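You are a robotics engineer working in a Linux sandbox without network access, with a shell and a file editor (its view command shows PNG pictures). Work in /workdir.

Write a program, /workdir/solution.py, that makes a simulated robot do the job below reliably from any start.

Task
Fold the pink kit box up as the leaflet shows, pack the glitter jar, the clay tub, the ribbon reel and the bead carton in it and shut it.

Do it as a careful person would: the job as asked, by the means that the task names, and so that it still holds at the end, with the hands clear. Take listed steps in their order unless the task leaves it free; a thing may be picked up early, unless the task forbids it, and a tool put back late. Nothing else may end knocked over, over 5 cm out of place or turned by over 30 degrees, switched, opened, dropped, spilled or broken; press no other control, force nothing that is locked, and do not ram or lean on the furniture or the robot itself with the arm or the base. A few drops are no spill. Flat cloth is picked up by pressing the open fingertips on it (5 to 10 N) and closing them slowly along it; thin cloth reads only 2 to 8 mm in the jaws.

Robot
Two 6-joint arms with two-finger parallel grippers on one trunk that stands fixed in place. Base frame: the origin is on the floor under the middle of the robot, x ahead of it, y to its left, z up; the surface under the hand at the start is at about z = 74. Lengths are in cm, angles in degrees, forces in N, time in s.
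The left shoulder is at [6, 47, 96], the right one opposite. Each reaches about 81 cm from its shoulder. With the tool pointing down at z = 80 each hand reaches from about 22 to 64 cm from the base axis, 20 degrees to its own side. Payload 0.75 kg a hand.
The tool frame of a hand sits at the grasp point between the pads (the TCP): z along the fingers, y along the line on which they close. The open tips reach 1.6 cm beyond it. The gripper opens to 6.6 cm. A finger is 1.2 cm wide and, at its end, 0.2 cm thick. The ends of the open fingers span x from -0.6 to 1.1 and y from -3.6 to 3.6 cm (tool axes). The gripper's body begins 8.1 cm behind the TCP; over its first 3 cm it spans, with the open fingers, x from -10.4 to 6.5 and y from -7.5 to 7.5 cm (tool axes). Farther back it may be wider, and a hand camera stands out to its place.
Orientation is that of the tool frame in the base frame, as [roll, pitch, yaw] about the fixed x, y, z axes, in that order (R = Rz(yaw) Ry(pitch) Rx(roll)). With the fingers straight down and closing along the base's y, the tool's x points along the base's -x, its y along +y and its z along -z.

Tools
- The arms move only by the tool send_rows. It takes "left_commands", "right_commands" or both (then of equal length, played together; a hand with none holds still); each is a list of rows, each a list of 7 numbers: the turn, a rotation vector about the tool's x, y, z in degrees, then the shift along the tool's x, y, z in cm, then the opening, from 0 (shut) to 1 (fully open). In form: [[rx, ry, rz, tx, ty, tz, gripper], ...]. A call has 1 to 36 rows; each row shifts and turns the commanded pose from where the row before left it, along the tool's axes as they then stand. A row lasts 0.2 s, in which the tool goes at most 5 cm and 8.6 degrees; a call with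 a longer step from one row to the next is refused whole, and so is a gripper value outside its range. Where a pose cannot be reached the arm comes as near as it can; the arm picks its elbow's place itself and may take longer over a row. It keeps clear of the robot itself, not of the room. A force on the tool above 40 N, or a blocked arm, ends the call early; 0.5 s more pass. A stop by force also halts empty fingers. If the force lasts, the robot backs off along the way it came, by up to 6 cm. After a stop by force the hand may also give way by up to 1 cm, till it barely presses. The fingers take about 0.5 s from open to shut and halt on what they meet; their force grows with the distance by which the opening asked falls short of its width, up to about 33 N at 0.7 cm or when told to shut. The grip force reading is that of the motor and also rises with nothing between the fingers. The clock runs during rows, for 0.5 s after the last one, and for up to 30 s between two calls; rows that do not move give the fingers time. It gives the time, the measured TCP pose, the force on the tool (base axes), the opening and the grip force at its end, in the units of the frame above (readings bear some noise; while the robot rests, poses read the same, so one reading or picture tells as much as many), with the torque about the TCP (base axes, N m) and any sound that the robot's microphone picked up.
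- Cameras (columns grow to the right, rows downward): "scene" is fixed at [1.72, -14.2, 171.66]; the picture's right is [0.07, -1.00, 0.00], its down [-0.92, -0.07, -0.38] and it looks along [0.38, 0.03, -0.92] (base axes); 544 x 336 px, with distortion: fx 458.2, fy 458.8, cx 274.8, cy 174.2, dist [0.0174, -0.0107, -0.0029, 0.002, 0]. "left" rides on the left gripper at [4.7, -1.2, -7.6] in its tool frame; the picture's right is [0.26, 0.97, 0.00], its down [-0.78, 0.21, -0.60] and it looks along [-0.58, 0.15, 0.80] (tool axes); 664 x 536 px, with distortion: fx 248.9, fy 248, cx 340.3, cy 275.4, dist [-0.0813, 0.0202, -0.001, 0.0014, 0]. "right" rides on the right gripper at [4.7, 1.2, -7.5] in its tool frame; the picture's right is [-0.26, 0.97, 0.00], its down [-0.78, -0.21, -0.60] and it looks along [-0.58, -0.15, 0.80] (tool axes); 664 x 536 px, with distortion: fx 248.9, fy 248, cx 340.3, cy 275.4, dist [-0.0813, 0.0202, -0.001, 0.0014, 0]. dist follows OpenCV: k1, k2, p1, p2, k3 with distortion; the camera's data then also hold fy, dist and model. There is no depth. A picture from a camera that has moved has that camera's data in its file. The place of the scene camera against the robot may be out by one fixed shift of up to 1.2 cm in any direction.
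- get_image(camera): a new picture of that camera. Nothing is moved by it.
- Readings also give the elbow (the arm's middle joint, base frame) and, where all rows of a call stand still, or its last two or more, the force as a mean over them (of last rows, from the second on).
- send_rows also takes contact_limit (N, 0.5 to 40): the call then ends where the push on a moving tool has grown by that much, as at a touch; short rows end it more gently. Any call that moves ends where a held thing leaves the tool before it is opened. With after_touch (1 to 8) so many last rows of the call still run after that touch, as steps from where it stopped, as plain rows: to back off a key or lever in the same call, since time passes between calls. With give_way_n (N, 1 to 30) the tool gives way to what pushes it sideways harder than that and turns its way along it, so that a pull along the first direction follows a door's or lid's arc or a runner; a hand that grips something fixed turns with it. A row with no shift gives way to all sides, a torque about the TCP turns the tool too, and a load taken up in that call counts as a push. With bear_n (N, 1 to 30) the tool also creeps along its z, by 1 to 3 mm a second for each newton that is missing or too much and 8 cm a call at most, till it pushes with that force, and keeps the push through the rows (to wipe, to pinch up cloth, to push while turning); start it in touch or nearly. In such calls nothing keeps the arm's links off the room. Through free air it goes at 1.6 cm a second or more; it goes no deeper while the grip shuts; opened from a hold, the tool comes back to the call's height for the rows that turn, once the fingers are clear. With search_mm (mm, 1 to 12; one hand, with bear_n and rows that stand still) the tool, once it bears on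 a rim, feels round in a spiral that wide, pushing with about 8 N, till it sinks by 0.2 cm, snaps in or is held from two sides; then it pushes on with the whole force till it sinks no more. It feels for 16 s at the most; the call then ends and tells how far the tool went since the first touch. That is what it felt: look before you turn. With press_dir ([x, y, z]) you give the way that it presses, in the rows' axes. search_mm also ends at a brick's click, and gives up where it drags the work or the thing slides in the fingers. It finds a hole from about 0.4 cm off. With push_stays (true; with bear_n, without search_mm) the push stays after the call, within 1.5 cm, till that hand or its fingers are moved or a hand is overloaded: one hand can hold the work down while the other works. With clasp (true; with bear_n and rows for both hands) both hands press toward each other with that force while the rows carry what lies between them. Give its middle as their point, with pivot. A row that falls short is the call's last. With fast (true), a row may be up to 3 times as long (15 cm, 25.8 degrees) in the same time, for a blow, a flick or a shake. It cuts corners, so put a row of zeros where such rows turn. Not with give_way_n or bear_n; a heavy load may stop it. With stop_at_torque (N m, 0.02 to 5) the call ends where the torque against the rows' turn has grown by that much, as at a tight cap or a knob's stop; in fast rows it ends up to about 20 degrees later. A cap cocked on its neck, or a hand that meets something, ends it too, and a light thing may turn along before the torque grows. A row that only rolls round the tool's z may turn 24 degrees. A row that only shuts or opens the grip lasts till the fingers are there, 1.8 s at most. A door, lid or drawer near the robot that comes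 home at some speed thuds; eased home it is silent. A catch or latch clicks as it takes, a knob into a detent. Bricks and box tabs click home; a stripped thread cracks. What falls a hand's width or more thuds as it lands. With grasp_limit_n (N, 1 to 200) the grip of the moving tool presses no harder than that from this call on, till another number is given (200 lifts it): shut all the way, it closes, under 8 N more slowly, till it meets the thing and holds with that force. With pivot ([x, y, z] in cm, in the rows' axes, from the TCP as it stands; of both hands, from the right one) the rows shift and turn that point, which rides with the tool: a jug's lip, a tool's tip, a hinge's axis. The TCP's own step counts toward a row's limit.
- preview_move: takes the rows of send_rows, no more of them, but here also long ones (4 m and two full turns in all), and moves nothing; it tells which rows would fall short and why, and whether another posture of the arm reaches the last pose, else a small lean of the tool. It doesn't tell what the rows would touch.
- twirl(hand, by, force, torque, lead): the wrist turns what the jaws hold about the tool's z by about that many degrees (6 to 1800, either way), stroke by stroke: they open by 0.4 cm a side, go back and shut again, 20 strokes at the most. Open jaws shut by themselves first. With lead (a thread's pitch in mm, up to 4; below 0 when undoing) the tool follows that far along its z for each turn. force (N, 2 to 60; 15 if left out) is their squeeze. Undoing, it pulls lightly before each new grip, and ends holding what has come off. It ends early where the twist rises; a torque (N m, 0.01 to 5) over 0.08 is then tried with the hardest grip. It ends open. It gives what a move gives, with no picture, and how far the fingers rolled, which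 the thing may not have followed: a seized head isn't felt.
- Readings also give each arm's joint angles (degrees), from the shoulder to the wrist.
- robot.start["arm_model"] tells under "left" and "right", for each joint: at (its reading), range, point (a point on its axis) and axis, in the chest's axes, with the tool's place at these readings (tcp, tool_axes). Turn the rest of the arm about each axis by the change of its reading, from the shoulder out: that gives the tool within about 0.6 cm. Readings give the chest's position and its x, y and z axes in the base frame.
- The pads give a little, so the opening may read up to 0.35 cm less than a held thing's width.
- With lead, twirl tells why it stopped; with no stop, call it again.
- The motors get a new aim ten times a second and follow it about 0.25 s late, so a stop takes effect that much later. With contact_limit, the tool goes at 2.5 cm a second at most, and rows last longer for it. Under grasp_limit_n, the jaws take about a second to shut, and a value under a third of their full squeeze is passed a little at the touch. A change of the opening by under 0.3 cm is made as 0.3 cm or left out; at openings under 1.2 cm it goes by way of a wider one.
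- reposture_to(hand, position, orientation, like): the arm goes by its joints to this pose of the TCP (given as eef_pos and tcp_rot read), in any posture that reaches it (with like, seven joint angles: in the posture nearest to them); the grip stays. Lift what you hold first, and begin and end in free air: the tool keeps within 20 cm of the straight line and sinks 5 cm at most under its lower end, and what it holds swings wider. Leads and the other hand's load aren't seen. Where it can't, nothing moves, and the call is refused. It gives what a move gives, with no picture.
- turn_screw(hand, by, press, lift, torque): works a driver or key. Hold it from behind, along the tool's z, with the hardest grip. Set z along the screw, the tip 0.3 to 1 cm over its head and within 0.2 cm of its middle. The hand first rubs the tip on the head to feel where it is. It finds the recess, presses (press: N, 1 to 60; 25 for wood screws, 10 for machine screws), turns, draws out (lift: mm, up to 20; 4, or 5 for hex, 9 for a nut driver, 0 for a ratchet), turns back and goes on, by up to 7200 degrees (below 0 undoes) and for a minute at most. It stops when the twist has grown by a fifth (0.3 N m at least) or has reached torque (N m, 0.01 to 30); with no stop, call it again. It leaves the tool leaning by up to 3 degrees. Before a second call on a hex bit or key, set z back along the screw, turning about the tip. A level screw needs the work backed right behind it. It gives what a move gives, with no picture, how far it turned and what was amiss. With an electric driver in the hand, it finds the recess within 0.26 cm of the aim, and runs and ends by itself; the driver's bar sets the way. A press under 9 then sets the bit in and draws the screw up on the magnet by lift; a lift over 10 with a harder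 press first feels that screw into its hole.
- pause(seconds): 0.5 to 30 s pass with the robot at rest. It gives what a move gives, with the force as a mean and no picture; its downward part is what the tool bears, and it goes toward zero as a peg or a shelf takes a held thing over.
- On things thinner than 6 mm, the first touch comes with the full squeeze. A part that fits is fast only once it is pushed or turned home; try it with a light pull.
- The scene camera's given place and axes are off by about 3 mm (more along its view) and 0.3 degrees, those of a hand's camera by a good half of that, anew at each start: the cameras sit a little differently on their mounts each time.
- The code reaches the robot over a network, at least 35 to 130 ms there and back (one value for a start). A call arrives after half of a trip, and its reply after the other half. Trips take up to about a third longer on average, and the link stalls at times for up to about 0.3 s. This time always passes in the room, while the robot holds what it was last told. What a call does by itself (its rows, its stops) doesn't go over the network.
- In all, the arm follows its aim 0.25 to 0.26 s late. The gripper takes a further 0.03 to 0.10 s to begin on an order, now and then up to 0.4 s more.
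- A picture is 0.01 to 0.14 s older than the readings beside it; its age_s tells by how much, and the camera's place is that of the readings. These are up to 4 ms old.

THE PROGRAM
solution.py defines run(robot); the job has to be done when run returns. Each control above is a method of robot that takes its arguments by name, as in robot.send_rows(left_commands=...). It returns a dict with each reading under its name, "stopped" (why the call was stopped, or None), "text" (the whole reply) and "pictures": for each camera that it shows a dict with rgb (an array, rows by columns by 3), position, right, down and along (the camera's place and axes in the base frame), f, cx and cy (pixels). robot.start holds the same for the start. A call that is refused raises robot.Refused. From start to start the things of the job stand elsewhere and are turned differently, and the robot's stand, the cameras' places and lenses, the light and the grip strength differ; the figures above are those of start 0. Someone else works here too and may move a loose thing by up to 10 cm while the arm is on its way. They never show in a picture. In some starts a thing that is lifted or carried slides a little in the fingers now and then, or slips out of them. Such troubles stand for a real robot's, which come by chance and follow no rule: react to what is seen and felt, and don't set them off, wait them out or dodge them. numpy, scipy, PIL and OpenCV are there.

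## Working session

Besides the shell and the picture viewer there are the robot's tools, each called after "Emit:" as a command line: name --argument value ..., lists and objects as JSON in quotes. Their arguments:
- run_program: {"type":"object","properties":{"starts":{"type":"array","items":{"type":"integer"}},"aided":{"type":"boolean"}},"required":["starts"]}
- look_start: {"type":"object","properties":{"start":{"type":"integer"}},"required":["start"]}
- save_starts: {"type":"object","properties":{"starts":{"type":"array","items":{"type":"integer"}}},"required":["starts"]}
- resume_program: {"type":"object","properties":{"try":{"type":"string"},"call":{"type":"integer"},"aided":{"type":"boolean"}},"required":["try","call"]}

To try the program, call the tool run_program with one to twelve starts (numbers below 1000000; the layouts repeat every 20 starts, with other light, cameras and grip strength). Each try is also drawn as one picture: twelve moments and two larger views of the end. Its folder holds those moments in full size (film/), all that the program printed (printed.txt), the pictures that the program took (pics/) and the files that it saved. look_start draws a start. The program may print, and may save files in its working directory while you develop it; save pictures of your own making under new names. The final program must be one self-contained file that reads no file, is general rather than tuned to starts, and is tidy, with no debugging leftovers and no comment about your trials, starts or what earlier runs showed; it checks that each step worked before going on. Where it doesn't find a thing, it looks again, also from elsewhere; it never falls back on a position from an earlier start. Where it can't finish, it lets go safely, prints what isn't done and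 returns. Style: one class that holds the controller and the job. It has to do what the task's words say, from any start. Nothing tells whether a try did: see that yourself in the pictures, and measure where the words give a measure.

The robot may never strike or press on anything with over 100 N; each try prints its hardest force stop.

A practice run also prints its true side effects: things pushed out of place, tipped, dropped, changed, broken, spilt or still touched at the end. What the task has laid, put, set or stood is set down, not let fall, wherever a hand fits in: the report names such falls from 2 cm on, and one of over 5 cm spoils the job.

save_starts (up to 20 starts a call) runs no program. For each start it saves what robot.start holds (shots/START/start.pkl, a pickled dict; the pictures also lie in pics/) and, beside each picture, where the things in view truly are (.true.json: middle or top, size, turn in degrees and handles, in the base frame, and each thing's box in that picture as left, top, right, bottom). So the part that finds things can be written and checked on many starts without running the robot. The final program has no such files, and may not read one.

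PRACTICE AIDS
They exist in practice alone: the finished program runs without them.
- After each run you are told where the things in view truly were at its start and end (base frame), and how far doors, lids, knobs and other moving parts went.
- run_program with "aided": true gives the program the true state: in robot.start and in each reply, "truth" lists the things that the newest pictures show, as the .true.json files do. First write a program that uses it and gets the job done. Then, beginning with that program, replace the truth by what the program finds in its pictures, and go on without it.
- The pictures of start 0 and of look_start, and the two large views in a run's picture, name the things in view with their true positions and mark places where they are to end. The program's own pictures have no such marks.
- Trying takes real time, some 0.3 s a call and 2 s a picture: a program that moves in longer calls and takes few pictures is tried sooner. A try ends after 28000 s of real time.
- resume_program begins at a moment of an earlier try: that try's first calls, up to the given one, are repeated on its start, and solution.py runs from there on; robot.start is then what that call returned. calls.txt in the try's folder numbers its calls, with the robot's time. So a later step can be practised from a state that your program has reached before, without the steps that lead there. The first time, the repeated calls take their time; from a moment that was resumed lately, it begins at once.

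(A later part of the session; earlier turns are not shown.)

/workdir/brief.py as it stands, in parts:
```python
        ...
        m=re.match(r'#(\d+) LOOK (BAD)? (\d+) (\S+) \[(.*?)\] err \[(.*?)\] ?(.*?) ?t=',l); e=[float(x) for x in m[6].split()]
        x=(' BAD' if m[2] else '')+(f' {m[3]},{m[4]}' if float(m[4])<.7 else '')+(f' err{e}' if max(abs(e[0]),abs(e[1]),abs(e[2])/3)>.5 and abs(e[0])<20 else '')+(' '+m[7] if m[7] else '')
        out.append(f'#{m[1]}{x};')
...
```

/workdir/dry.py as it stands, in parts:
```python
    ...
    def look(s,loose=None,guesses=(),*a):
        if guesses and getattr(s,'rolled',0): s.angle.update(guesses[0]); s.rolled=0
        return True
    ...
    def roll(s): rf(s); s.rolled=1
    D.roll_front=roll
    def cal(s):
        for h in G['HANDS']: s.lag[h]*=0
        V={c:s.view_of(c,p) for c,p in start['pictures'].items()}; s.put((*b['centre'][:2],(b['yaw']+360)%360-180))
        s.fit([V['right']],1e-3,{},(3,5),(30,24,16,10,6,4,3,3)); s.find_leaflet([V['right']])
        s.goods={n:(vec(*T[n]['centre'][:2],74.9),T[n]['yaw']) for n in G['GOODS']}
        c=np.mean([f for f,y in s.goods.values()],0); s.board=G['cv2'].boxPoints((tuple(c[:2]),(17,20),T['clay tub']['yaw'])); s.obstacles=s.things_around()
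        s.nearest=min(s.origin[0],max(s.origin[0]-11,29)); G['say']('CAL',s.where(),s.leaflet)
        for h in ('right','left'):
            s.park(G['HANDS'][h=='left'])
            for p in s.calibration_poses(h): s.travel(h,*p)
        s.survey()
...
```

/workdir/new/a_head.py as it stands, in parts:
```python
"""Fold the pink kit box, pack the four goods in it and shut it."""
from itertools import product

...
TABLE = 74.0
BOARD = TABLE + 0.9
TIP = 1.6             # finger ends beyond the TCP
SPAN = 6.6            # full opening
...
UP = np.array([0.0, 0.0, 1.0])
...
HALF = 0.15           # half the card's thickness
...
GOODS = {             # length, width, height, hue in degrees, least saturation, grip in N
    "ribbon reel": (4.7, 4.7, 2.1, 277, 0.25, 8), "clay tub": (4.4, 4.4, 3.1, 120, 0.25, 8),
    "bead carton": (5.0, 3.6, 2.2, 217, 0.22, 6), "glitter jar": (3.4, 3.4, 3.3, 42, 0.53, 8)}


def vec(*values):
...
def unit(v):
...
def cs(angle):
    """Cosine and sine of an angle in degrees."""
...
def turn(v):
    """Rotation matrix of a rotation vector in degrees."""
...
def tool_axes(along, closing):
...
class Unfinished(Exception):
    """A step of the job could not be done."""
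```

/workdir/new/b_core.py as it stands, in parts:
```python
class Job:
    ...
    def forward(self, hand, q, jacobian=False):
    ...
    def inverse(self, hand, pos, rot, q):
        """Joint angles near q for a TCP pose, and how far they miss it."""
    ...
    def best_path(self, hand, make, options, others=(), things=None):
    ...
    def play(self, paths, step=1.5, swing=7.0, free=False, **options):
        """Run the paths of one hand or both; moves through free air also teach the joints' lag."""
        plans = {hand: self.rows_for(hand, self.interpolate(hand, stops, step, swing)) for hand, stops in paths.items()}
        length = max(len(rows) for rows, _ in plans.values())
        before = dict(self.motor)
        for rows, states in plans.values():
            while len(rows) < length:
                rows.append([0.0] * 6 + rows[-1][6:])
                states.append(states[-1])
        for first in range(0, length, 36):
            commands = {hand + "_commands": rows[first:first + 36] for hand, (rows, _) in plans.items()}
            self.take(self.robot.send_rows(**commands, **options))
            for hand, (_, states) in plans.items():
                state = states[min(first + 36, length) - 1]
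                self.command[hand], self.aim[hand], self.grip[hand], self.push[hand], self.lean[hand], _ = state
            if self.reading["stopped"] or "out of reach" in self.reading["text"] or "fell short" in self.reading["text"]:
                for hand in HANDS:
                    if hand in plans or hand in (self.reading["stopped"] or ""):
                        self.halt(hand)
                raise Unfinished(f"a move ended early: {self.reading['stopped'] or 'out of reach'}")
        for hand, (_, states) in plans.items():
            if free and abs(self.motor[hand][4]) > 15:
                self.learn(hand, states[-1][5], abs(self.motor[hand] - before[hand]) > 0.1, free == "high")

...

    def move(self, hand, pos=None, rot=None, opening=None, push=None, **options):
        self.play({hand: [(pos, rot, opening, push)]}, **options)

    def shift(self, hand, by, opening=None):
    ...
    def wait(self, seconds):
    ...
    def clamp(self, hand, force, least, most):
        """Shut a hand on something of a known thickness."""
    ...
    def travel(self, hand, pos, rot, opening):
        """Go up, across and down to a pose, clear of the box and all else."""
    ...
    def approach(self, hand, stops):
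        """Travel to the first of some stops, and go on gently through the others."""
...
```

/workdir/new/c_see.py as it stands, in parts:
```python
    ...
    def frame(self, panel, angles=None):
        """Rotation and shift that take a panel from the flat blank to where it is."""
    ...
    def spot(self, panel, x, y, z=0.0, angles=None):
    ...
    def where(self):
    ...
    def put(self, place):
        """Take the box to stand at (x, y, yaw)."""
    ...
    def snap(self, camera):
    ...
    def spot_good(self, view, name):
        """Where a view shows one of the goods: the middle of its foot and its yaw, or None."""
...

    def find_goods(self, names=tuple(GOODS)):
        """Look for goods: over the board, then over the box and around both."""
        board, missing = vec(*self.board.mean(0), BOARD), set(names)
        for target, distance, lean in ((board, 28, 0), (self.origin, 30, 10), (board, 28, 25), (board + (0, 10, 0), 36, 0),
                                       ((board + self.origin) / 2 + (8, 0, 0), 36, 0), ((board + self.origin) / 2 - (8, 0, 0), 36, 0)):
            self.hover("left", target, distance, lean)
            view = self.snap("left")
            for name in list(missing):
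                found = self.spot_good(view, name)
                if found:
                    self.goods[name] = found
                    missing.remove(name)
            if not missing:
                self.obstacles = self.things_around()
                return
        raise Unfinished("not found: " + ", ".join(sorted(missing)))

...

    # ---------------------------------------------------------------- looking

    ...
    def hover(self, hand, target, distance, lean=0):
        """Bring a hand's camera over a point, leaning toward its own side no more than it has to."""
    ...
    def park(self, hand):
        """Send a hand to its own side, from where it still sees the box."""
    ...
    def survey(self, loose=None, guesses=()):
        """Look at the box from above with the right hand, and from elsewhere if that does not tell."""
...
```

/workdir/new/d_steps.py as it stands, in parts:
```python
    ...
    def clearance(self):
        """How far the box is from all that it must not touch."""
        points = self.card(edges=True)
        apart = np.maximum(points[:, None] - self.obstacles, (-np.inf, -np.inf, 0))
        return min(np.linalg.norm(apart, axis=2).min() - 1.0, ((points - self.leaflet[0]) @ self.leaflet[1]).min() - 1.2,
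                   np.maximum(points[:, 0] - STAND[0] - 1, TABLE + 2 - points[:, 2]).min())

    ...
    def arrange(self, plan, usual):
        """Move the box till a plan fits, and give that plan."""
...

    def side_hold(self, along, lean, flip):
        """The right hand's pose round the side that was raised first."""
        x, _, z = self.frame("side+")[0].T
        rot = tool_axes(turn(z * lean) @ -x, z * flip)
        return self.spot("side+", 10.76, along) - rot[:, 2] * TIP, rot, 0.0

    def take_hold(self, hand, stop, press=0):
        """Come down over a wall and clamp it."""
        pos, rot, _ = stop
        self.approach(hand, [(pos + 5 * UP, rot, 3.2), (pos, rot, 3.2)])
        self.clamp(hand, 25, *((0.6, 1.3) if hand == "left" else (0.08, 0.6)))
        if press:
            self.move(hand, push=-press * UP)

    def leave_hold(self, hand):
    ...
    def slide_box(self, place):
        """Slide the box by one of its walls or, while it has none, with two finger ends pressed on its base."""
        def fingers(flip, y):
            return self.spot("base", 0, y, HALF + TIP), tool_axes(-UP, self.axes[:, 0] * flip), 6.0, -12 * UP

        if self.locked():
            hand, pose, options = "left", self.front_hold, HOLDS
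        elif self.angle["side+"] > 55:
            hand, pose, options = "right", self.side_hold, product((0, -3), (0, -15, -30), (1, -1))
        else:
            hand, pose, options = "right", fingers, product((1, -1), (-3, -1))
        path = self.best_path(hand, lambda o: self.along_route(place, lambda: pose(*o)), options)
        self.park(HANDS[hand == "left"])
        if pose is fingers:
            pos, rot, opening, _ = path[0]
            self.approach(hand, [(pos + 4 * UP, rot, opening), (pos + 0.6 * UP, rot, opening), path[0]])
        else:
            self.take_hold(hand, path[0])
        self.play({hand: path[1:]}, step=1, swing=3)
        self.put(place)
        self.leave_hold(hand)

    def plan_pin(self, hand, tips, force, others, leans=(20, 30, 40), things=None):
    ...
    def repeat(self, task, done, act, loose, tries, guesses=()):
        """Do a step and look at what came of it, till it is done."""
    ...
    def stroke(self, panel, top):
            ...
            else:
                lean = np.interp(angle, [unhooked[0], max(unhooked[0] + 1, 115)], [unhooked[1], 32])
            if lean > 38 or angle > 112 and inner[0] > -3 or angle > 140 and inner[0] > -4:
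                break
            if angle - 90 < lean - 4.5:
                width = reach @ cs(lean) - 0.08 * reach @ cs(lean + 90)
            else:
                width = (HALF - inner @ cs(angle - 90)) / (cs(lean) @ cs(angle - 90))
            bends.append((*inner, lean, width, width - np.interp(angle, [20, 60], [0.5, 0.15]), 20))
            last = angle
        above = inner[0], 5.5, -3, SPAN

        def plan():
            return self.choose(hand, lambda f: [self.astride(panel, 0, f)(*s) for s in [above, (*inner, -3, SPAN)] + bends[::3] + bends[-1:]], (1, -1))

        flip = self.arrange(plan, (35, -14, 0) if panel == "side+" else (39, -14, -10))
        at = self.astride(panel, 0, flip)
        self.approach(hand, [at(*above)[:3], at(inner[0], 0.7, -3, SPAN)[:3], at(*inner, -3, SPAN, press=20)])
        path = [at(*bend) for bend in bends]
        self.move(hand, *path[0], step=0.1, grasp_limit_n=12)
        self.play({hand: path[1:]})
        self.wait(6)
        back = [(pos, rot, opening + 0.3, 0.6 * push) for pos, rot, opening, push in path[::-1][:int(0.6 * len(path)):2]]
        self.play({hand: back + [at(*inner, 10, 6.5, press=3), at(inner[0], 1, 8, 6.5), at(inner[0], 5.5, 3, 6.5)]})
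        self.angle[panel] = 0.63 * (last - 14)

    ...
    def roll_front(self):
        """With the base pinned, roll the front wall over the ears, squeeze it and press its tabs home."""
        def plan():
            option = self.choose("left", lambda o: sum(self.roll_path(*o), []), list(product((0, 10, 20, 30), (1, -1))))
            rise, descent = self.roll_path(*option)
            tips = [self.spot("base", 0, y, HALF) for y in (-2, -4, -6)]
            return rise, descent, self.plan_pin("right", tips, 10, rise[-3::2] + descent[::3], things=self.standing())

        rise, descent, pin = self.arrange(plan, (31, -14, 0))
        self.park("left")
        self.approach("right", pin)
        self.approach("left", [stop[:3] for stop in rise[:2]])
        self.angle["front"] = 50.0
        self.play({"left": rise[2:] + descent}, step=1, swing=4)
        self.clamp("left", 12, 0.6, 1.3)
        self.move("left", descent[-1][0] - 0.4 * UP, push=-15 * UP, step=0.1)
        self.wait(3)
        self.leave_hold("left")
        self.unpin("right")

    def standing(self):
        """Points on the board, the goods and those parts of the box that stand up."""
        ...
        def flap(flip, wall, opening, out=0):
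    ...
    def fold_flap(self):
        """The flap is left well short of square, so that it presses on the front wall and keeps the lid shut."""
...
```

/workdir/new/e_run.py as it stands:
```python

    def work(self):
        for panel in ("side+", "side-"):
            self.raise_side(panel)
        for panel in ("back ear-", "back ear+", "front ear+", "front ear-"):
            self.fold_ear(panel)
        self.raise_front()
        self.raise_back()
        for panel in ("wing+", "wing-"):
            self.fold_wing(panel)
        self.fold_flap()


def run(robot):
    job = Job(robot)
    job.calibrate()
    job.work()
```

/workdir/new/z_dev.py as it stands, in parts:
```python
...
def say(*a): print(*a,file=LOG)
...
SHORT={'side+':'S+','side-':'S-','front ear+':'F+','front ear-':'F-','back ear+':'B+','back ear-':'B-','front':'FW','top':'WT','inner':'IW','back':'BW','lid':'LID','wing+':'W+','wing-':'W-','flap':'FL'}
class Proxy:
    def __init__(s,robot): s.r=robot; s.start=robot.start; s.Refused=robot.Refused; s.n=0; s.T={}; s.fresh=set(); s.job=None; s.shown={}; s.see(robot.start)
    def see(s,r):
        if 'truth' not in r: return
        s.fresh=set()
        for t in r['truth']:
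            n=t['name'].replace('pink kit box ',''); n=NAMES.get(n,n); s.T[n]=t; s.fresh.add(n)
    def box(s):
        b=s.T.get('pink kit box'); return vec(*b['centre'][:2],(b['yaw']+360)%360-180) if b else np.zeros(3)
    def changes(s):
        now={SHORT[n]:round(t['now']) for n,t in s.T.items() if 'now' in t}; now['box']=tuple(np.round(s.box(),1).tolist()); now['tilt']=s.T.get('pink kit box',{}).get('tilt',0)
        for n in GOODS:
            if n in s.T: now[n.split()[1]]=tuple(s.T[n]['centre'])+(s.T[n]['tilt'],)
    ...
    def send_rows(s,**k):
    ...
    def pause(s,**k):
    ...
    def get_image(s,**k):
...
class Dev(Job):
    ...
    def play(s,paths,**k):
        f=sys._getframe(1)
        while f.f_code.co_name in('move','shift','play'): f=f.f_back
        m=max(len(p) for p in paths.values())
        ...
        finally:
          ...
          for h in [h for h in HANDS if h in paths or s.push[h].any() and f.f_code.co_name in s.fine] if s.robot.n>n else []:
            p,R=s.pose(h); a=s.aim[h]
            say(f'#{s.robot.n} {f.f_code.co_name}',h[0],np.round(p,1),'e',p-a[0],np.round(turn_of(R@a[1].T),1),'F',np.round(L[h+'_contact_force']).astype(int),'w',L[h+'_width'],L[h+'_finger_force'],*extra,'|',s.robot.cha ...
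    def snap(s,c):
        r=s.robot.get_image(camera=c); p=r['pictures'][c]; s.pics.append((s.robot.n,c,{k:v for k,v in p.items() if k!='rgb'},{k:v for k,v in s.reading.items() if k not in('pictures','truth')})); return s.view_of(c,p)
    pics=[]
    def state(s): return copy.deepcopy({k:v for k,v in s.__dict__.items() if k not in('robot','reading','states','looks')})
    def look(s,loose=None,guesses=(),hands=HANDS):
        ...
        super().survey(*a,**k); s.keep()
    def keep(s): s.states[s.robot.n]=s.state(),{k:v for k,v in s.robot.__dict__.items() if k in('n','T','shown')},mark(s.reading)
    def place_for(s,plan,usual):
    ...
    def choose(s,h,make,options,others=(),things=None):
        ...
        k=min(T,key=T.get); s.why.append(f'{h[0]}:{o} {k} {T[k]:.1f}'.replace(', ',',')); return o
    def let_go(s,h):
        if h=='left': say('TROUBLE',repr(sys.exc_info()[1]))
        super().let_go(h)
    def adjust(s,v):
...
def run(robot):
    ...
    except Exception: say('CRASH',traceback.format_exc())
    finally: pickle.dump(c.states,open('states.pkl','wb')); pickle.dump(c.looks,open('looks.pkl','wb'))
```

```bash
cd /workdir && awk '/^#132 LOOK/,/^#226 LOOK/' runs/045_start7/log.txt | grep -E "stroke|pause|approach" | cut -c1-140 | grep -v -E "w 6.5|w 6.6" | head -24; awk '/^#125 LOOK/,/^#165 LOOK/' runs/045_start4/log.txt | grep -E "stroke|pause|approach" | cut -c1-140 | grep -v -E "w 6.5|w 6.6"
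```

```text
#136 stroke r [ 29.3 -12.3  76. ] e [-0.43 -0.15  0.23] [-0.2  0.5  0.1] F [-8 -8 34] w 5.69 7.2 | box=(38.4,-14.4,-12.0)
#137 stroke r [ 30.7 -12.4  77.2] e [0. 0. 0.] [0. 0. 0.] F [2 2 0] w 5.02 0.1 | S-=28 box=(38.5,-14.3,-12.0)
#152 stroke r [ 30.1 -11.7  76. ] e [-0.32 -0.01  0.24] [0.  0.4 0.4] F [-5 -8 29] w 5.33 0.0 | box=(39.0,-14.1,-13.0)
#153 stroke r [ 31.5 -12.   77. ] e [0. 0. 0.] [0. 0. 0.] F [2 2 5] w 4.45 2.5 | FW=0 S-=68 box=(39.1,-14.1,-13.0)
#168 stroke r [ 30.9 -11.5  76. ] e [-0.44  0.06  0.25] [0.  0.4 0.6] F [-5 -6 29] w 5.29 0.2 | box=(39.5,-13.9,-13.0)
#169 stroke r [ 33.3 -11.9  76.5] e [-0.65  0.21  0.2 ] [-2.1 -2.7  3.4] F [-12  -4  37] w 2.42 0.0 | S-=104
#170 pause S-=101 box=(39.6,-13.8,-13.0)
PLACE stroke [ 39.5 -14.  -12. ] clear 0.4 r:1 stand 3.6 0s
#177 approach r [ 51.  -16.8  77.6] e [-0.01  0.01 -0.02] [-0.2  0.2  0.1] F [0 0 2] w 3.21 0.1 | 
#189 stroke r [ 31.3 -12.7  76. ] e [-0.33 -0.03  0.22] [-0.1  0.3  0.1] F [-4 -4 29] w 5.38 0.0 | box=(38.4,-14.6,-12.0)
#190 stroke r [ 33.7 -13.1  76.6] e [-0.46  0.07  0.22] [-2.2 -2.5  3. ] F [-11  -3  38] w 2.62 0.1 | FW=0 F-=0 S-=131
#191 pause S-=124 box=(38.5,-14.6,-12.0)
#200 stroke r [ 33.5 -12.4  76. ] e [-0.69 -0.01  0.2 ] [-0.2  0.3  0.5] F [-9 -8 30] w 5.56 5.9 | S-=69 box=(39.9,-14.3,-14.0)
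#201 stroke r [ 35.8 -12.7  76.9] e [0. 0. 0.] [0. 0. 0.] F [2 3 3] w 3.02 0.9 | S-=122 box=(40.6,-14.3,-14.0)
#215 stroke r [ 36.5 -13.5  75.9] e [-0.5   0.06  0.18] [0.  0.2 0. ] F [-8 -6 31] w 5.48 0.0 | box=(43.0,-15.0,-9.0)
#216 stroke r [ 38.8 -13.8  76.7] e [0. 0. 0.] [0. 0. 0.] F [2 1 6] w 3.02 3.0 | F-=-3 S-=135 B-=-3 box=(43.0,-15.0,-8.0)
#129 stroke r [ 29.1 -12.3  75.7] e [-0.07 -0.12 -0.01] [-0.5 -0.1  0.1] F [-1 -3 25] w 5.38 0.6 | box=(39.0,-13.7,-11.0)
#130 stroke r [ 30.7 -12.5  77. ] e [-0.43  0.   -0.02] [-2.9 -3.6  3.5] F [-12  -4  34] w 4.76 3.6 | S-=65
#131 pause box=(39.1,-13.7,-11.0)
#139 stroke r [ 29.7 -12.2  75.8] e [-0.4  -0.05  0.01] [-0.7  0.4  0. ] F [-6 -6 23] w 5.43 0.0 | box=(39.2,-13.5,-11.0)
#140 stroke r [ 32.2 -12.6  76.3] e [-0.5   0.03 -0.01] [-2.8 -2.6  3.9] F [-12  -6  32] w 2.41 0.0 | S-=105
#141 pause box=(39.3,-13.5,-11.0)
#142 stroke r [ 29.9 -12.3  81.3] e [ 0.   -0.2  -0.11] [-0.2  0.  -0.1] F [ 4  4 -3] w 6.47 0.1 | S-=60 FW=0 box=(40.0,-13.6,-11.0)
#147 approach r [ 32.  -12.   76.3] e [0.22 0.2  0.01] [-0.2  0.   0.1] F [-1  1  2] w 6.47 0.1 | 
#148 approach r [ 31.7 -12.1  75.8] e [-0.    0.08  0.03] [ 0.2  0.1 -0.1] F [ 2 -1 22] w 6.44 0.1 | 
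#149 stroke r [ 32.1 -12.2  75.8] e [-0.14  0.15  0.01] [-0.3  0.3 -0.4] F [-5 -7 20] w 5.35 0.1 | box=(39.9,-13.5,-11.0)
#150 stroke r [ 34.4 -12.6  76.4] e [-0.33  0.23  0.02] [-2.7 -3.1  3.4] F [-14  -7  29] w 2.83 0.0 | S-=128 F-=0
#151 pause S-=129
#158 approach r [ 33.3 -12.3  75.7] e [-0.11 -0.12  0.02] [-0.2  0.3  0. ] F [ 2 -1 26] w 6.47 0.1 | 
#159 stroke r [ 33.8 -12.4  75.8] e [-0.21 -0.07 -0.  ] [-0.3  0.2 -0.4] F [-3 -3 19] w 5.24 0.0 | box=(40.7,-13.4,-12.0)
#160 stroke r [ 36.  -12.8  76.4] e [-0.42  0.05  0.05] [-3.2 -2.6  3.3] F [-13  -8  30] w 2.91 7.8 | S-=141 F-=-12 B-=-11 box=(40.7,-13.4,-
#161 pause S-=144 F-=-22 B-=-22
#162 stroke r [ 33.4 -12.5  81.2] e [-0.24 -0.23 -0.22] [-0.6  0.5 -0. ] F [ 4  4 -4] w 6.47 0.0 | S-=85 F-=-7 B-=-7 box=(41.1,-13.4,-12.0)
```

```bash
cd /workdir && python3 - <<'E'
s=open('new/a_head.py').read()
s=s.replace('''    """A step of the job could not be done."""
''','''    """A step of the job could not be done."""


class Slipped(Unfinished):
    """What the fingers held has left them."""
''')
open('new/a_head.py','w').write(s)
s=open('new/b_core.py').read()
s=s.replace('''                raise Unfinished(f"a move ended early: {self.reading['stopped'] or 'out of reach'}")''','''                why = self.reading["stopped"] or "out of reach"
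                raise (Slipped if "left the tool" in why else Unfinished)(f"a move ended early: {why}")''')
s=s.replace('''    def move(self, hand''','''    def work_through(self, hand, stops, **options):
        """Follow a path on which the fingers pinch and lose the card as it folds."""
        for stop in stops:
            with suppress(Slipped):
                self.move(hand, *stop, **options)

    def move(self, hand''')
open('new/b_core.py','w').write(s)
s=open('new/a_head.py').read()
s=s.replace("from itertools import product","from contextlib import suppress\nfrom itertools import product")
open('new/a_head.py','w').write(s)
s=open('new/d_steps.py').read()
s=s.replace("[0.5, 0.15]), 20))","[0.5, 0.15]), 16))").replace("SPAN, press=20)","SPAN, press=16)")
s=s.replace('''        self.play({"left": rise[2:] + descent}, step=1, swing=4)''','''        self.play({"left": rise[2:]}, step=1, swing=4)
        self.work_through("left", descent, step=1, swing=4)''')
old=s[s.index('    def side_hold('):s.index('    def take_hold(')]
s=s.replace(old,'''    def side_hold(self, along, lean, flip, sign=1):
        """The right hand's pose round a raised side."""
        panel = "side+" if sign > 0 else "side-"
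        x, _, z = self.frame(panel)[0].T
        rot = tool_axes(turn(z * lean * sign) @ x * -sign, z * flip)
        return self.spot(panel, 10.76 * sign, along) - rot[:, 2] * TIP, rot, 0.0

''')
s=s.replace('''            hand, pose, options = "right", self.side_hold, product((0, -3), (0, -15, -30), (1, -1))''','''            signs = (1, -1) if self.angle["side-"] > 55 else (1,)
            hand, pose, options = "right", self.side_hold, product((0, -3), (0, -15, -30), (1, -1), signs)''')
s=s.replace('''        return min(np.linalg.norm(apart, axis=2).min() - 1.0, ((points - self.leaflet[0]) @ self.leaflet[1]).min() - 1.2,''','''        return min(np.linalg.norm(apart, axis=2).min() - 1.0, ((points - self.leaflet[0]) @ self.leaflet[1]).min() - 2.5,''')
open('new/d_steps.py','w').write(s)
s=open('new/z_dev.py').read()
s=s.replace("in('move','shift','play')","in('move','shift','play','work_through','learn')")
s=s.replace('''            p,R=s.pose(h); a=s.aim[h]
''','''            p,R=s.pose(h); a=s.aim[h]
            if not L['stopped']: J=s.forward(h,s.motor[h],True)[2]; STIFF.append((h,s.inverse(h,*s.command[h],s.motor[h])[0]-s.motor[h],np.degrees(J[:3]).T@L[h+'_contact_force']/100+J[3:].T@L[h+'_ft_torque'],s.push[h],s.motor[h],s.robot.n))
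''')
s=s.replace("class Proxy:","STIFF=[]\nclass Proxy:")
s=s.replace("pickle.dump(c.looks,open('looks.pkl','wb'))","pickle.dump(c.looks,open('looks.pkl','wb')); pickle.dump(STIFF,open('stiff.pkl','wb'))")
s=s.replace('''    def let_go(s,h):
        if h=='left': say('TROUBLE',repr(sys.exc_info()[1]))
''','''    def repeat(s,task,done,act,loose,tries,guesses=()):
        return super().repeat(task,done,act,loose,min(tries,TRIES.get(task,99)),guesses)
    def let_go(s,h):
        if h=='left': say('TROUBLE',repr(sys.exc_info()[1]))
''')
s=s.replace("STIFF=[]\n","STIFF=[]; TRIES={}\n")
s=s.replace("    def keep(s)","    def keep(s)").replace("if k not in('robot','reading','states','looks')","if k not in('robot','reading','states','looks','fine')")
open('new/z_dev.py','w').write(s)
E
cat > e.py <<'E'
TRIES['lock the front wall']=1
Dev.fine=('roll_front',)
E
./mk e.py; timeout 300 python3 dry.py 3
```

```text
CAL [ 33.4 -11.8 -36. ] (array([ 55.9, -11.8,  74. ]), array([-0.91, -0.08,  0.41]))
PLACE stroke [ 39.5 -14.  -12. ] clear 1.1 r:1 stand 1.8 0s
PLACE fold_ear [ 36.5 -15.5  -6. ] clear 3.2 r:(-1,0) ease 1.8 l:(20,0,0,0) all 1.7 0s
PLACE roll_front [ 32. -14.  -6.] clear 1.9 l:(10,1) goods 1.1 r:(40,0,-30,135) goods 1.2 3s
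PLACE bend_lid [ 38.   -6.5 -24. ] clear 0.2 l:(0,0,1) ease 2.2 r:(33,1) ease 1.5 0s
PLACE bend_lid [35.  -6.5 24. ] clear 1.5 l:(0,0,1) goods 4.7 r:(33,1) ease 3.4 0s
DONE
== 3 15s
```

```bash
cd /workdir && cat >> new/d_steps.py <<'E'

    # ---------------------------------------------------------------- packing

    def in_box(self, name):
        """Where one of the goods stands, in the box's axes."""
        return ((self.goods[name][0] - self.origin) @ self.axes)[:2]

    def packed(self, name):
        """Whether one of the goods is in the box, out of the way of the wings and the flap."""
        (x, y), radius = self.in_box(name), GOODS[name][0] / 2
        return abs(x) + radius < 7.9 and -8 < y - radius and y + radius < 5.6

    def slot_for(self, name):
        """The free spot in the box that is nearest to the one meant for this thing."""
        radius = GOODS[name][0] / 2
        spots = np.array(list(product(np.arange(-3.4, 3.5, 0.2), np.arange(radius - 6.4, 5.0 - radius, 0.2))))
        merit = -np.linalg.norm(spots - SLOTS[name], axis=1)
        for other in GOODS:
            if other != name and abs(self.in_box(other)).max() < 8:
                apart = np.linalg.norm((spots - self.in_box(other)) * (0.8, 1), axis=1) - radius - GOODS[other][0] / 2
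                merit += 20 * np.minimum(apart - 0.6, 0)
        return self.spot("base", *spots[merit.argmax()], HALF)

    def plan_carry(self, name):
        """Stops of the left hand: over a thing, round it, over it again, over its slot and down in it."""
        (foot, yaw), slot, (length, width, *_) = self.goods[name], self.slot_for(name), GOODS[name]
        x, _, z = self.axes.T
        swivels = (0, 30, -30, 60, -60, 90) if length == width else sorted((yaw - self.where()[2] + k) % 360 - 180 for k in (90, 270, 0, 180))

        def make(option):
            lean, swivel, flip = option
            down = turn(-x * lean) @ tool_axes(-z, x * flip)
            up = turn(UP * swivel) @ down
            pick, place = (point + UP * (0.5 + 1.1 * cs(lean)[1] + TIP * cs(lean)[0]) for point in (foot, slot))
            high = TABLE + 5.6 - foot[2]
            return [(pick + 5 * UP, up, SPAN), (pick, up, SPAN), (pick + high * UP, up, width),
                    (place + (high + foot[2] - slot[2]) * UP, down, width), (place, down, width + 1)]

        card = self.standing()
        things = np.vstack([self.things_around(GOODS.keys() - {name} - {other for other in GOODS if self.packed(other)}), card[card[:, 2] > TABLE + 5.5]])
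        return self.best_path("left", make, product((0, 10, 20, 30), [s for s in swivels if abs(s) < 136], (1, -1)), things=things)

    def carry(self, name):
        """Take one of the goods, where a last look shows it, and set it down in the box."""
        length, width, _, _, _, force = GOODS[name]
        self.park("right")
        for _ in range(3):
            path = self.plan_carry(name)
            self.travel("left", *path[0])
            before, found = self.goods[name], self.spot_good(self.snap("left"), name)
            if found is None:
                raise Unfinished(f"the {name} is gone")
            self.goods[name] = found
            if np.linalg.norm(found[0] - before[0]) < 0.5:
                break
        path = self.plan_carry(name)
        self.move("left", *path[0], free=True)
        self.move("left", *path[1], step=0.5, contact_limit=12)
        self.clamp("left", force, width - 0.6, length + 0.5)
        try:
            self.move("left", path[2][0], step=1)
            self.move("left", *path[3][:2], step=2.5)
            self.move("left", path[4][0] + 0.8 * UP, step=0.5, contact_limit=12)
        finally:
            self.set_down(path[4][0][2])

    def set_down(self, height):
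        """Lower what the left hand holds till it stands, and leave it there."""
        with suppress(Unfinished):
            self.move("left", vec(*self.aim["left"][0][:2], height - 0.15), step=0.3, contact_limit=10)
        self.move("left", opening=min(SPAN, self.width("left") + 1.0))
        self.shift("left", -6 * self.aim["left"][1][:, 2])

    def pack(self):
        trouble = "they do not stay in it"
        for attempt in range(12):
            self.find_goods()
            waiting = [name for name in GOODS if not self.packed(name)]
            if not waiting:
                return
            try:
                self.arrange(lambda: [self.plan_carry(name) for name in waiting], (32, -5, 18))
                self.carry(waiting[0])
            except Unfinished as reason:
                trouble = reason
                self.let_go("left")
            self.survey()
        raise Unfinished(f"could not pack the goods: {trouble}")

    # ---------------------------------------------------------------- shutting

    def shut(self):
        return self.angle["back"] > 78 and self.angle["back"] + self.angle["lid"] > 173

    def push_path(self, flip):
        """The right hand's way as it pushes the lid over from behind; at the end its lower finger backs the box."""
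        x, y, z = self.axes.T
        wall, lid = self.angle["back"], min(self.angle["lid"], 50)

        def at(wall, lid, off=0.0, force=0, backing=False):
            total = wall + lid
            tip = self.spot("lid", 2, -12.14 - np.interp(total, [110, 147], [10, 5.1]), -0.25 - off, dict(back=wall, lid=lid))
            across = turn(-x * np.interp(total, [45, 90, 110, 147], [12, 20, 32, 65])) @ z
            width = np.interp(total, [110, 147], [0, 6.5])
            if backing:
                across = tip - self.spot("base", 2, -7.9, 3.3)
                across, width = unit(across), min(SPAN, np.linalg.norm(across))
            rot = tool_axes(np.cross(across, x), across * flip)
            return tip - across * width / 2 - rot[:, 2] * TIP, rot, width, -force * UP

        pos, rot, width, _ = at(wall, lid, 2)
        return [(pos - 5 * y, rot, width), (pos, rot, width)] + [at(angle, lid) for angle in np.linspace(wall, 90, 5)] + [
            at(90, angle, force=3) for angle in np.linspace(lid, 57, 5)[1:]] + [at(90, 57, force=3, backing=True)]

    def tuck_path(self, flip):
        """The left hand's way as it pinches the lid's front corner to bend the flap, lowers it into the box and presses the lid home."""
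        _, y, z = self.axes.T
        first = self.angle["flap"]

        def corner(lid, flap, past=0.0, reach=2.2, back=0.0, extra=0.0):
            angles = dict(back=90, lid=lid)
            _, inward, down = self.frame("lid", angles)[0].T
            (cosine, sine), point = cs(flap / 2), self.spot("lid", -2, -26.4, 0, angles)
            rot = tool_axes(down * cosine + inward * sine, (down * sine - inward * cosine) * flip)
            return point + rot[:, 2] * (reach * sine - back - TIP) + inward * past, rot, 2 * (reach * cosine + HALF * sine) + extra

        def press(height, lean, width, force=0):
            rot = tool_axes(-z * cs(lean)[0] - y * cs(lean)[1], (y * cs(lean)[0] - z * cs(lean)[1]) * flip)
            return self.spot("base", -2, 4.0, height) + rot @ vec(0, flip * width / 2, -TIP), rot, width, -force * UP

        return [corner(57, first, 0, 2.4, 4.5, 1), corner(59, first, 0, 2.4, 0, 0.3)] + [corner(*stop) for stop in (
            (61, first + 10, 0.6), (63, max(85, first + 12), 1.0), (65, 100, 1.2), (67, 110, 1.2), (72, 110, 1.2), (76, 110, 1.2),
            (80, 108, 1.0))] + [press(6.7, 15, 5), press(4.6, 0, 5.5, 8)]

    def shut_lid(self):
        """The right hand pushes the lid over while the left steadies the box; then the left tucks the flap in."""
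        def steady(lean, flip):
            x, y, z = self.axes.T
            rot = turn(-x * lean) @ tool_axes(-z, x * flip)
            pos = self.spot("base", 0, 7.6, 4.65) - turn(-x * lean) @ y * 0.6 - rot[:, 2] * TIP
            return [(pos + 4 * z, rot, 0.0), (pos + 0.5 * z, rot, 0.0), (pos, rot, 0.0, -14 * z)]

        def plan():
            push = self.best_path("right", self.push_path, (1, -1))
            return push, self.best_path("left", lambda o: steady(*o), product((40,), (1, -1)), push[-1:]), self.choose("left", self.tuck_path, (1, -1), push[-1:])

        def act(_):
            push, pin, flip = self.arrange(plan, (34, -7, 6))
            y = self.axes[:, 1]
            self.park("right")
            self.approach("left", pin)
            self.approach("right", push[:2])
            self.play({"right": push[2:7]})
            self.play({"right": push[7:]}, step=1)
            self.angle.update(back=90.0, lid=57.0)
            self.shift("left", 0.8 * UP + y)
            self.shift("left", 3 * UP + 4 * y)
            tuck = self.tuck_path(flip)
            self.travel("left", *tuck[0])
            self.move("left", grasp_limit_n=25)
            self.work_through("left", tuck[1:], step=0.7)
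            self.wait(8)
            self.shift("left", 6 * UP + 3 * y)
            self.shift("right", 2 * UP - y)
            self.shift("right", 6 * UP)
            self.angle.update(back=88.0, lid=93.0, flap=85.0)

        self.repeat("shut the lid", self.shut, act, {"back": (30, 96), "lid": (0, 102), "flap": (45, 99)}, 5,
                    [dict(back=54, lid=45, flap=68), dict(back=45, lid=10, flap=60)])
E
python3 - <<'E'
s=open('/workdir/new/a_head.py').read()
s=s.replace('''0.53, 8)}
''','''0.53, 8)}
SLOTS = {"ribbon reel": (-3.4, -3.6), "clay tub": (3.4, -3.6), "bead carton": (-3.4, 2.0), "glitter jar": (3.4, 2.0)}
''')
open('/workdir/new/a_head.py','w').write(s)
s=open('/workdir/new/c_see.py').read()
old=s[s.index('    def find_goods('):s.index('    # ---------------------------------------------------------------- looking')]
new='''    def find_goods(self):
        """Look for the goods: in the box with the right hand's camera, then with the left's over the board and around."""
        board, view = vec(*self.board.mean(0), BOARD), self.snap("right")
        seen = {name: self.spot_good(view, name) for name in GOODS}
        found = {name: spot for name, spot in seen.items() if spot and np.linalg.norm(spot[0] - self.origin) < 11}
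        for target, distance, lean in ((board, 28, 0), (self.origin, 30, 10), (board, 28, 25), (board + (0, 10, 0), 36, 0),
                                       ((board + self.origin) / 2 + (8, 0, 0), 36, 0), ((board + self.origin) / 2 - (8, 0, 0), 36, 0)):
            if len(found) < len(GOODS):
                self.park("right")
                self.hover("left", target, distance, lean)
                view = self.snap("left")
                found.update({name: spot for name in GOODS.keys() - found.keys() if (spot := self.spot_good(view, name))})
        if len(found) < len(GOODS):
            raise Unfinished("not found: " + ", ".join(sorted(GOODS.keys() - found.keys())))
        self.goods = found
        self.obstacles = self.things_around([name for name in GOODS if abs(self.in_box(name)).max() > 8])

    def things_around(self, names):
        """Points on the rims of the board and of some goods."""
        points = [vec(*a + s * (b - a), BOARD) for a, b in zip(self.board, np.roll(self.board, 1, 0)) for s in np.arange(0, 1, 0.06)]
        for name in names:
            (foot, yaw), (length, width, height) = self.goods[name], GOODS[name][:3]
            for way in map(cs, range(0, 360, 15 if length != width else 30)):
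                way = way if length == width else way / abs(way).max()
                points.append(foot + turn(UP * yaw) @ vec(*way * (length / 2, width / 2), height))
        return np.array(points)

'''
s=s.replace(old,new)
open('/workdir/new/c_see.py','w').write(s)
s=open('/workdir/new/d_steps.py').read()
s=s.replace('''        card = self.standing()
        things = np.vstack([self.things_around(GOODS.keys() - {name} - {other for other in GOODS if self.packed(other)}), card[card[:, 2] > TABLE + 5.5]])
''','''        card, others = self.card(edges=True), [other for other in GOODS if other != name and not self.packed(other)]
        things = np.vstack([self.things_around(others), card[card[:, 2] > TABLE + 5.5]])
        things = things[things[:, 2] > BOARD + 0.1]
''')
s=s.replace('''        self.put(place)
        self.leave_hold(hand)
''','''        inside = {name: self.in_box(name) for name in GOODS if self.packed(name)}
        self.put(place)
        self.goods.update({name: (self.spot("base", *spot, HALF), self.goods[name][1]) for name, spot in inside.items()})
        self.leave_hold(hand)
''')
open('/workdir/new/d_steps.py','w').write(s)
s=open('/workdir/new/e_run.py').read()
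s=s.replace("        self.fold_flap()\n","        self.fold_flap()\n        self.pack()\n        self.shut_lid()\n")
open('/workdir/new/e_run.py','w').write(s)
s=open('/workdir/dry.py').read()
s=s.replace("s.things_around()","s.things_around(G['GOODS'])")
s=s.replace("    def cal(s):","""    cy=D.carry
    def carry(s,n): p=s.slot_for(n); cy(s,n); s.goods[n]=(p,0.)
    D.carry=carry
    def cal(s):""")
s=s.replace("if guesses and getattr","if guesses and 'front' in guesses[0] and getattr")
open('/workdir/dry.py','w').write(s)
E
cd /workdir; ./mk e.py && (timeout 500 python3 dry.py 10 > /tmp/dry_a.txt 2>&1 &) ; sleep 1; cd /workdir; N=8 timeout 500 python3 dry.py 3 12; sleep 45; cat /tmp/dry_a.txt
```

```text
CAL [ 33.4 -11.8 -36. ] (array([ 55.9, -11.8,  74. ]), array([-0.91, -0.08,  0.41]))
PLACE stroke [ 39.5 -14.  -12. ] clear 1.1 r:1 stand 1.8 0s
PLACE fold_ear [ 36.5 -15.5  -6. ] clear 3.2 r:(-1,0) ease 1.8 l:(20,0,0,0) all 1.7 0s
PLACE roll_front [ 32. -14.  -6.] clear 1.9 l:(10,1) goods 1.1 r:(40,0,-30,135) goods 1.2 3s
PLACE bend_lid [ 38.   -6.5 -24. ] clear 0.2 l:(0,0,1) ease 2.2 r:(33,1) ease 1.5 0s
PLACE bend_lid [35.  -6.5 24. ] clear 1.5 l:(0,0,1) goods 4.7 r:(33,1) ease 3.4 0s
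PLACE shut_lid [33.5 -6.5  6. ] clear 3.1 r:1 all 3.4 l:(40,1) ease 2.1 l:1 ease 1.9 0s
DONE
CAL [ 32.2 -11.7 -30. ] (array([ 57.2, -11.7,  74. ]), array([-0.91,  0.05,  0.41]))
PLACE stroke [ 39.5 -14.  -12. ] clear 2.1 r:1 stand 1.8 0s
PLACE fold_ear [ 36.5 -15.5  -6. ] clear 3.2 r:(-1,0) ease 1.8 l:(20,0,0,0) all 1.7 0s
PLACE roll_front [ 32. -14.  -6.] clear 1.8 l:(10,1) goods 0.9 r:(40,0,-30,135) goods 1.2 3s
PLACE bend_lid [ 38.   -6.5 -24. ] clear 0.2 l:(0,0,1) ease 2.2 r:(33,1) ease 1.5 0s
PLACE bend_lid [35.  -6.5 24. ] clear 2.1 l:(0,0,1) goods 4.7 r:(33,1) ease 3.4 0s
PLACE shut_lid [33.5 -6.5  6. ] clear 3.9 r:1 all 3.4 l:(40,1) ease 2.1 l:1 ease 1.9 0s
DONE
== 3 19s
== 12 18s
CAL [ 44.7 -21.9   7. ] (array([ 65.7, -21.9,  74. ]), array([-0.91,  0.05,  0.41]))
PLACE fold_ear [ 38.5 -21.5   6. ] clear 0.1 r:(-1,0) goods 4.7 l:(30,0,0,0) ease 1.8 2s
PLACE fold_ear [ 35.5 -23.  -12. ] clear 0.2 r:(1,30) ease 1.2 l:(30,0,-30,315) ease 0.6 12s
PLACE roll_front [ 34.  -18.5 -18. ] clear 0.3 l:none 6s
PLACE roll_front None clear 0.3 l:none 6s
TROUBLE Unfinished('the left hand finds no way to its work')
UNFINISHED could not lock the front wall: the left hand finds no way to its work
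== 10 34s
```

Emit:
run_program --starts '[4,3]' --aided true

```text
start 4: the program ran to its end; ended at 756 s after 343 calls; force stops 0; side effects: none; picture: runs/046_start4/film.png
truly, at the start (base frame, cm): pink kit box middle [35.5, -13.9, 74.1], turned -180.0 degrees; glitter jar middle [39.1, 19.3, 76.5], turned -94.0 degrees; pink kit box inside top [35.5, -14.1, 74.3], turned -180.0 degrees; clay tub middle [38.5, 11.3, 76.4], turned -94.0 degrees; ribbon reel middle [29.1, 20.0, 75.9], turned -94.0 degrees; bead carton middle [28.5, 12.1, 76.0], turned -94.0 degrees; kit goods board middle [33.8, 15.7, 74.4], turned -94.0 degrees; pink kit box right side middle [24.6, -14.0, 74.1], turned to 0.0 degrees (shut 90.0, open 0.0); pink kit box right front ear middle [24.5, -3.8, 74.1], turned to -0.0 degrees (shut 90.0, open 0.0); pink kit box front wall middle [35.4, -4.0, 74.1], turned to -0.0 degrees (shut 90.0, open 0.0); pink kit box inner wall middle [35.4, 1.2, 74.1], turned to 0.0 degrees (shut 90.0, open 0.0); pink kit box wall top middle [35.4, -1.4, 74.1], turned to -0.0 degrees (shut 90.0, open 0.0); pink kit box right back ear middle [24.6, -23.8, 74.1], turned to 0.0 degrees (shut 90.0, open 0.0); pink kit box back wall middle [35.5, -23.8, 74.1], turned to -0.0 degrees (shut 90.0, open 0.0); pink kit box left side middle [46.4, -13.8, 74.1], turned to 0.0 degrees (shut 90.0, open 0.0); pink kit box left front ear middle [46.3, -3.6, 74.1], turned to -0.0 degrees (shut 90.0, open 0.0)
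truly, at the end (base frame, cm): pink kit box middle [30.1, -15.7, 74.2], turned 163.0 degrees; glitter jar middle [39.1, 19.3, 76.5], turned -94.0 degrees; pink kit box inside top [30.1, -15.8, 74.3], turned 163.0 degrees; clay tub middle [38.5, 11.3, 76.4], turned -94.0 degrees; ribbon reel middle [29.1, 20.0, 75.9], turned -94.0 degrees; bead carton middle [28.5, 12.1, 76.0], turned -94.0 degrees; pink kit box left back ear middle [34.0, -24.6, 76.6], turned to 86.4 degrees (shut 90.0, open 0.0); pink kit box left side middle [38.6, -18.2, 76.4], turned to 86.2 degrees (shut 90.0, open 0.0); kit goods board middle [33.8, 15.7, 74.4], turned -94.0 degrees; pink kit box right back ear middle [22.0, -21.0, 76.6], turned to 87.2 degrees (shut 90.0, open 0.0); pink kit box inner wall middle [32.6, -7.4, 79.8], turned to 33.1 degrees (shut 90.0, open 0.0); pink kit box back wall middle [27.3, -25.2, 74.2], turned to 0.0 degrees (shut 90.0, open 0.0); pink kit box left front ear middle [38.0, -10.2, 76.6], turned to 86.6 degrees (shut 90.0, open 0.0); pink kit box right side middle [21.7, -13.2, 76.4], turned to 85.3 degrees (shut 90.0, open 0.0); pink kit box wall top middle [33.1, -5.7, 78.0], turned to 54.3 degrees (shut 90.0, open 0.0); pink kit box front wall middle [32.7, -7.0, 75.9], turned to 50.8 degrees (shut 90.0, open 0.0)
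truly, parts that move: pink kit box right side turns from 90 (shut) to 0 (open) degrees: 0 at the start, 0 to 143.3 on the way, 85.3 at the end; pink kit box right front ear turns from 90 (shut) to 0 (open) degrees: -0 at the start, -20.4 to 151.7 on the way, 88.5 at the end; pink kit box front wall turns from 90 (shut) to 0 (open) degrees: -0 at the start, -4.8 to 91.2 on the way, 50.8 at the end; pink kit box inner wall turns from 90 (shut) to 0 (open) degrees: 0 at the start, 0 to 63 on the way, 33.1 at the end; pink kit box wall top turns from 90 (shut) to 0 (open) degrees: -0 at the start, -0 to 96.3 on the way, 54.3 at the end; pink kit box right back ear turns from 90 (shut) to 0 (open) degrees: 0 at the start, -20.3 to 148.2 on the way, 87.2 at the end; pink kit box back wall turns from 90 (shut) to 0 (open) degrees: -0 at the start, -1.7 to 13.4 on the way, 0 at the end; pink kit box left side turns from 90 (shut) to 0 (open) degrees: 0 at the start, 0 to 144.2 on the way, 86.2 at the end

start 3: the program ran to its end; ended at 817 s after 383 calls; force stops 0; side effects: none; picture: runs/046_start3/film.png
truly, at the start (base frame, cm): pink kit box middle [33.4, -11.8, 74.1], turned 144.0 degrees; glitter jar middle [41.1, 19.2, 76.5], turned -104.0 degrees; pink kit box inside top [33.3, -11.9, 74.3], turned 144.0 degrees; clay tub middle [39.2, 11.5, 76.4], turned -104.0 degrees; ribbon reel middle [31.4, 21.6, 75.9], turned -104.0 degrees; bead carton middle [29.5, 13.9, 76.0], turned -104.0 degrees; pink kit box front wall middle [39.2, -3.8, 74.1], turned to -0.0 degrees (shut 90.0, open 0.0); pink kit box wall top middle [40.7, -1.7, 74.1], turned to -0.0 degrees (shut 90.0, open 0.0); pink kit box inner wall middle [42.2, 0.4,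 74.1], turned to 0.0 degrees (shut 90.0, open 0.0); pink kit box right front ear middle [30.5, 2.8, 74.1], turned to -0.0 degrees (shut 90.0, open 0.0); pink kit box right side middle [24.5, -5.4, 74.1], turned to 0.0 degrees (shut 90.0, open 0.0); kit goods board middle [35.3, 16.6, 74.4], turned -104.0 degrees; pink kit box left front ear middle [48.2, -9.9, 74.1], turned to -0.0 degrees (shut 90.0, open 0.0); pink kit box left side middle [42.2, -18.2, 74.1], turned to 0.0 degrees (shut 90.0, open 0.0); pink kit box back wall middle [27.5, -19.8, 74.1], turned to -0.0 degrees (shut 90.0, open 0.0); pink kit box right back ear middle [18.8, -13.4, 74.1], turned to 0.0 degrees (shut 90.0, open 0.0)
truly, at the end (base frame, cm): pink kit box middle [37.5, -14.9, 74.2], turned 177.0 degrees; glitter jar middle [41.1, 19.2, 76.5], turned -104.0 degrees; pink kit box inside top [37.4, -15.1, 74.3], turned 177.0 degrees; clay tub middle [39.2, 11.5, 76.4], turned -104.0 degrees; ribbon reel middle [31.4, 21.6, 75.9], turned -104.0 degrees; bead carton middle [29.5, 13.9, 76.0], turned -104.0 degrees; pink kit box left back ear middle [43.4, -22.6, 76.6], turned to 87.8 degrees (shut 90.0, open 0.0); pink kit box left side middle [46.3, -15.4, 76.4], turned to 84.9 degrees (shut 90.0, open 0.0); pink kit box right back ear middle [30.8, -22.0, 76.6], turned to 87.6 degrees (shut 90.0, open 0.0); kit goods board middle [35.3, 16.6, 74.4], turned -104.0 degrees; pink kit box back wall middle [37.0, -24.8, 74.2], turned to 0.0 degrees (shut 90.0, open 0.0); pink kit box inner wall middle [37.9, -6.4, 79.7], turned to 35.0 degrees (shut 90.0, open 0.0); pink kit box right side middle [28.6, -14.5, 76.4], turned to 85.8 degrees (shut 90.0, open 0.0); pink kit box left front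 ear middle [43.8, -7.7, 76.6], turned to 86.1 degrees (shut 90.0, open 0.0); pink kit box lid middle [36.5, -34.2, 74.2], turned to -0.0 degrees (shut 90.0, open 0.0); pink kit box wall top middle [38.0, -4.5, 78.0], turned to 55.3 degrees (shut 90.0, open 0.0)
truly, parts that move: pink kit box front wall turns from 90 (shut) to 0 (open) degrees: -0 at the start, -1.3 to 91.5 on the way, 50.9 at the end; pink kit box wall top turns from 90 (shut) to 0 (open) degrees: -0 at the start, -0.1 to 97.7 on the way, 55.3 at the end; pink kit box inner wall turns from 90 (shut) to 0 (open) degrees: 0 at the start, 0 to 65.7 on the way, 35 at the end; pink kit box right front ear turns from 90 (shut) to 0 (open) degrees: -0 at the start, -22.6 to 146.6 on the way, 86.5 at the end; pink kit box right side turns from 90 (shut) to 0 (open) degrees: 0 at the start, 0 to 144.2 on the way, 85.8 at the end; pink kit box left front ear turns from 90 (shut) to 0 (open) degrees: -0 at the start, -17.2 to 145.9 on the way, 86.1 at the end; pink kit box left side turns from 90 (shut) to 0 (open) degrees: 0 at the start, 0 to 142.2 on the way, 84.9 at the end; pink kit box back wall turns from 90 (shut) to 0 (open) degrees: -0 at the start, -1.1 to 11.2 on the way, 0 at the end
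```

```bash
cd /workdir; sed -i "s/+(' '+m\[7\] if m\[7\] else '')/+(' '+re.sub(r'[FB][+-]=-?0\\\\\/-\\\\d+\\\\?? ?|W[+-]=-?[01]\\\\\/-?[01]\\\\?? ?','',m[7]).strip() if m[7] else '')/" brief.py; ./lg 046
```

```text
== 046_start3
#41 err[-0.6, -0.1, -0.3]; P[35 -14 0.] #50; P[35 -14 0.] #59; P[35 -14 0.] #68; #83 S+=18/17; P[35 -14 0.] #92; PNone #102 err[-0.6, -0.1, -0.3] S+=32/32; #112 err[-0.6, -0.0, -0.4] S+=63/63; #122 err[-0.6, -0.1, -0.2] S+=79/79; P[35 -14 0.] #133; #143 S+=82/82; #153 S+=84/84; P[39.5 -14 -12 ] #163 ; #183 S-=21/22; #193 S-=39/40; #203 S-=62/61; #213 S-=80/80; P[39.5 -14 -6 ] #224 ; #234 S-=85/85; #253 B-=88/88; #272 B+=89/88; P[36.5 -15.5 -6 ] #282 ; #302 F+=87/86; #326 F-=88/86; #345 FW=25/24?; 
  !'the left hand missed its hold') #383 FW=57/51? WT=30/55 IW=53/35; 
UNFINISHED could not lock the front wall: the left hand missed its hold
== 046_start4
#39; #54 S+=18/18; #64 S+=37/37; #74 S+=61/61; #84 S+=77/77; #94 S+=84/83; #104 S+=86/86; P[39.5 -14 -12 ] #115 ; #134 S-=21/22; #144 S-=35/36; #154 S-=61/59; #164 S-=78/79; #174 S-=85/85; #193 B-=88/87; #213 B+=87/86; P[36.5 -15.5 -6 ] #224 ; #244 F+=88/87; P[35 -14 -18.] #254 ; #276 F-=90/90; #295 FW=27/26?; P[30.5 -15.5 -18 ] #305; 
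  !'the left hand missed its hold') #343 FW=56/51 WT=29/54 IW=53/33; 
UNFINISHED could not lock the front wall: the left hand missed its hold
```

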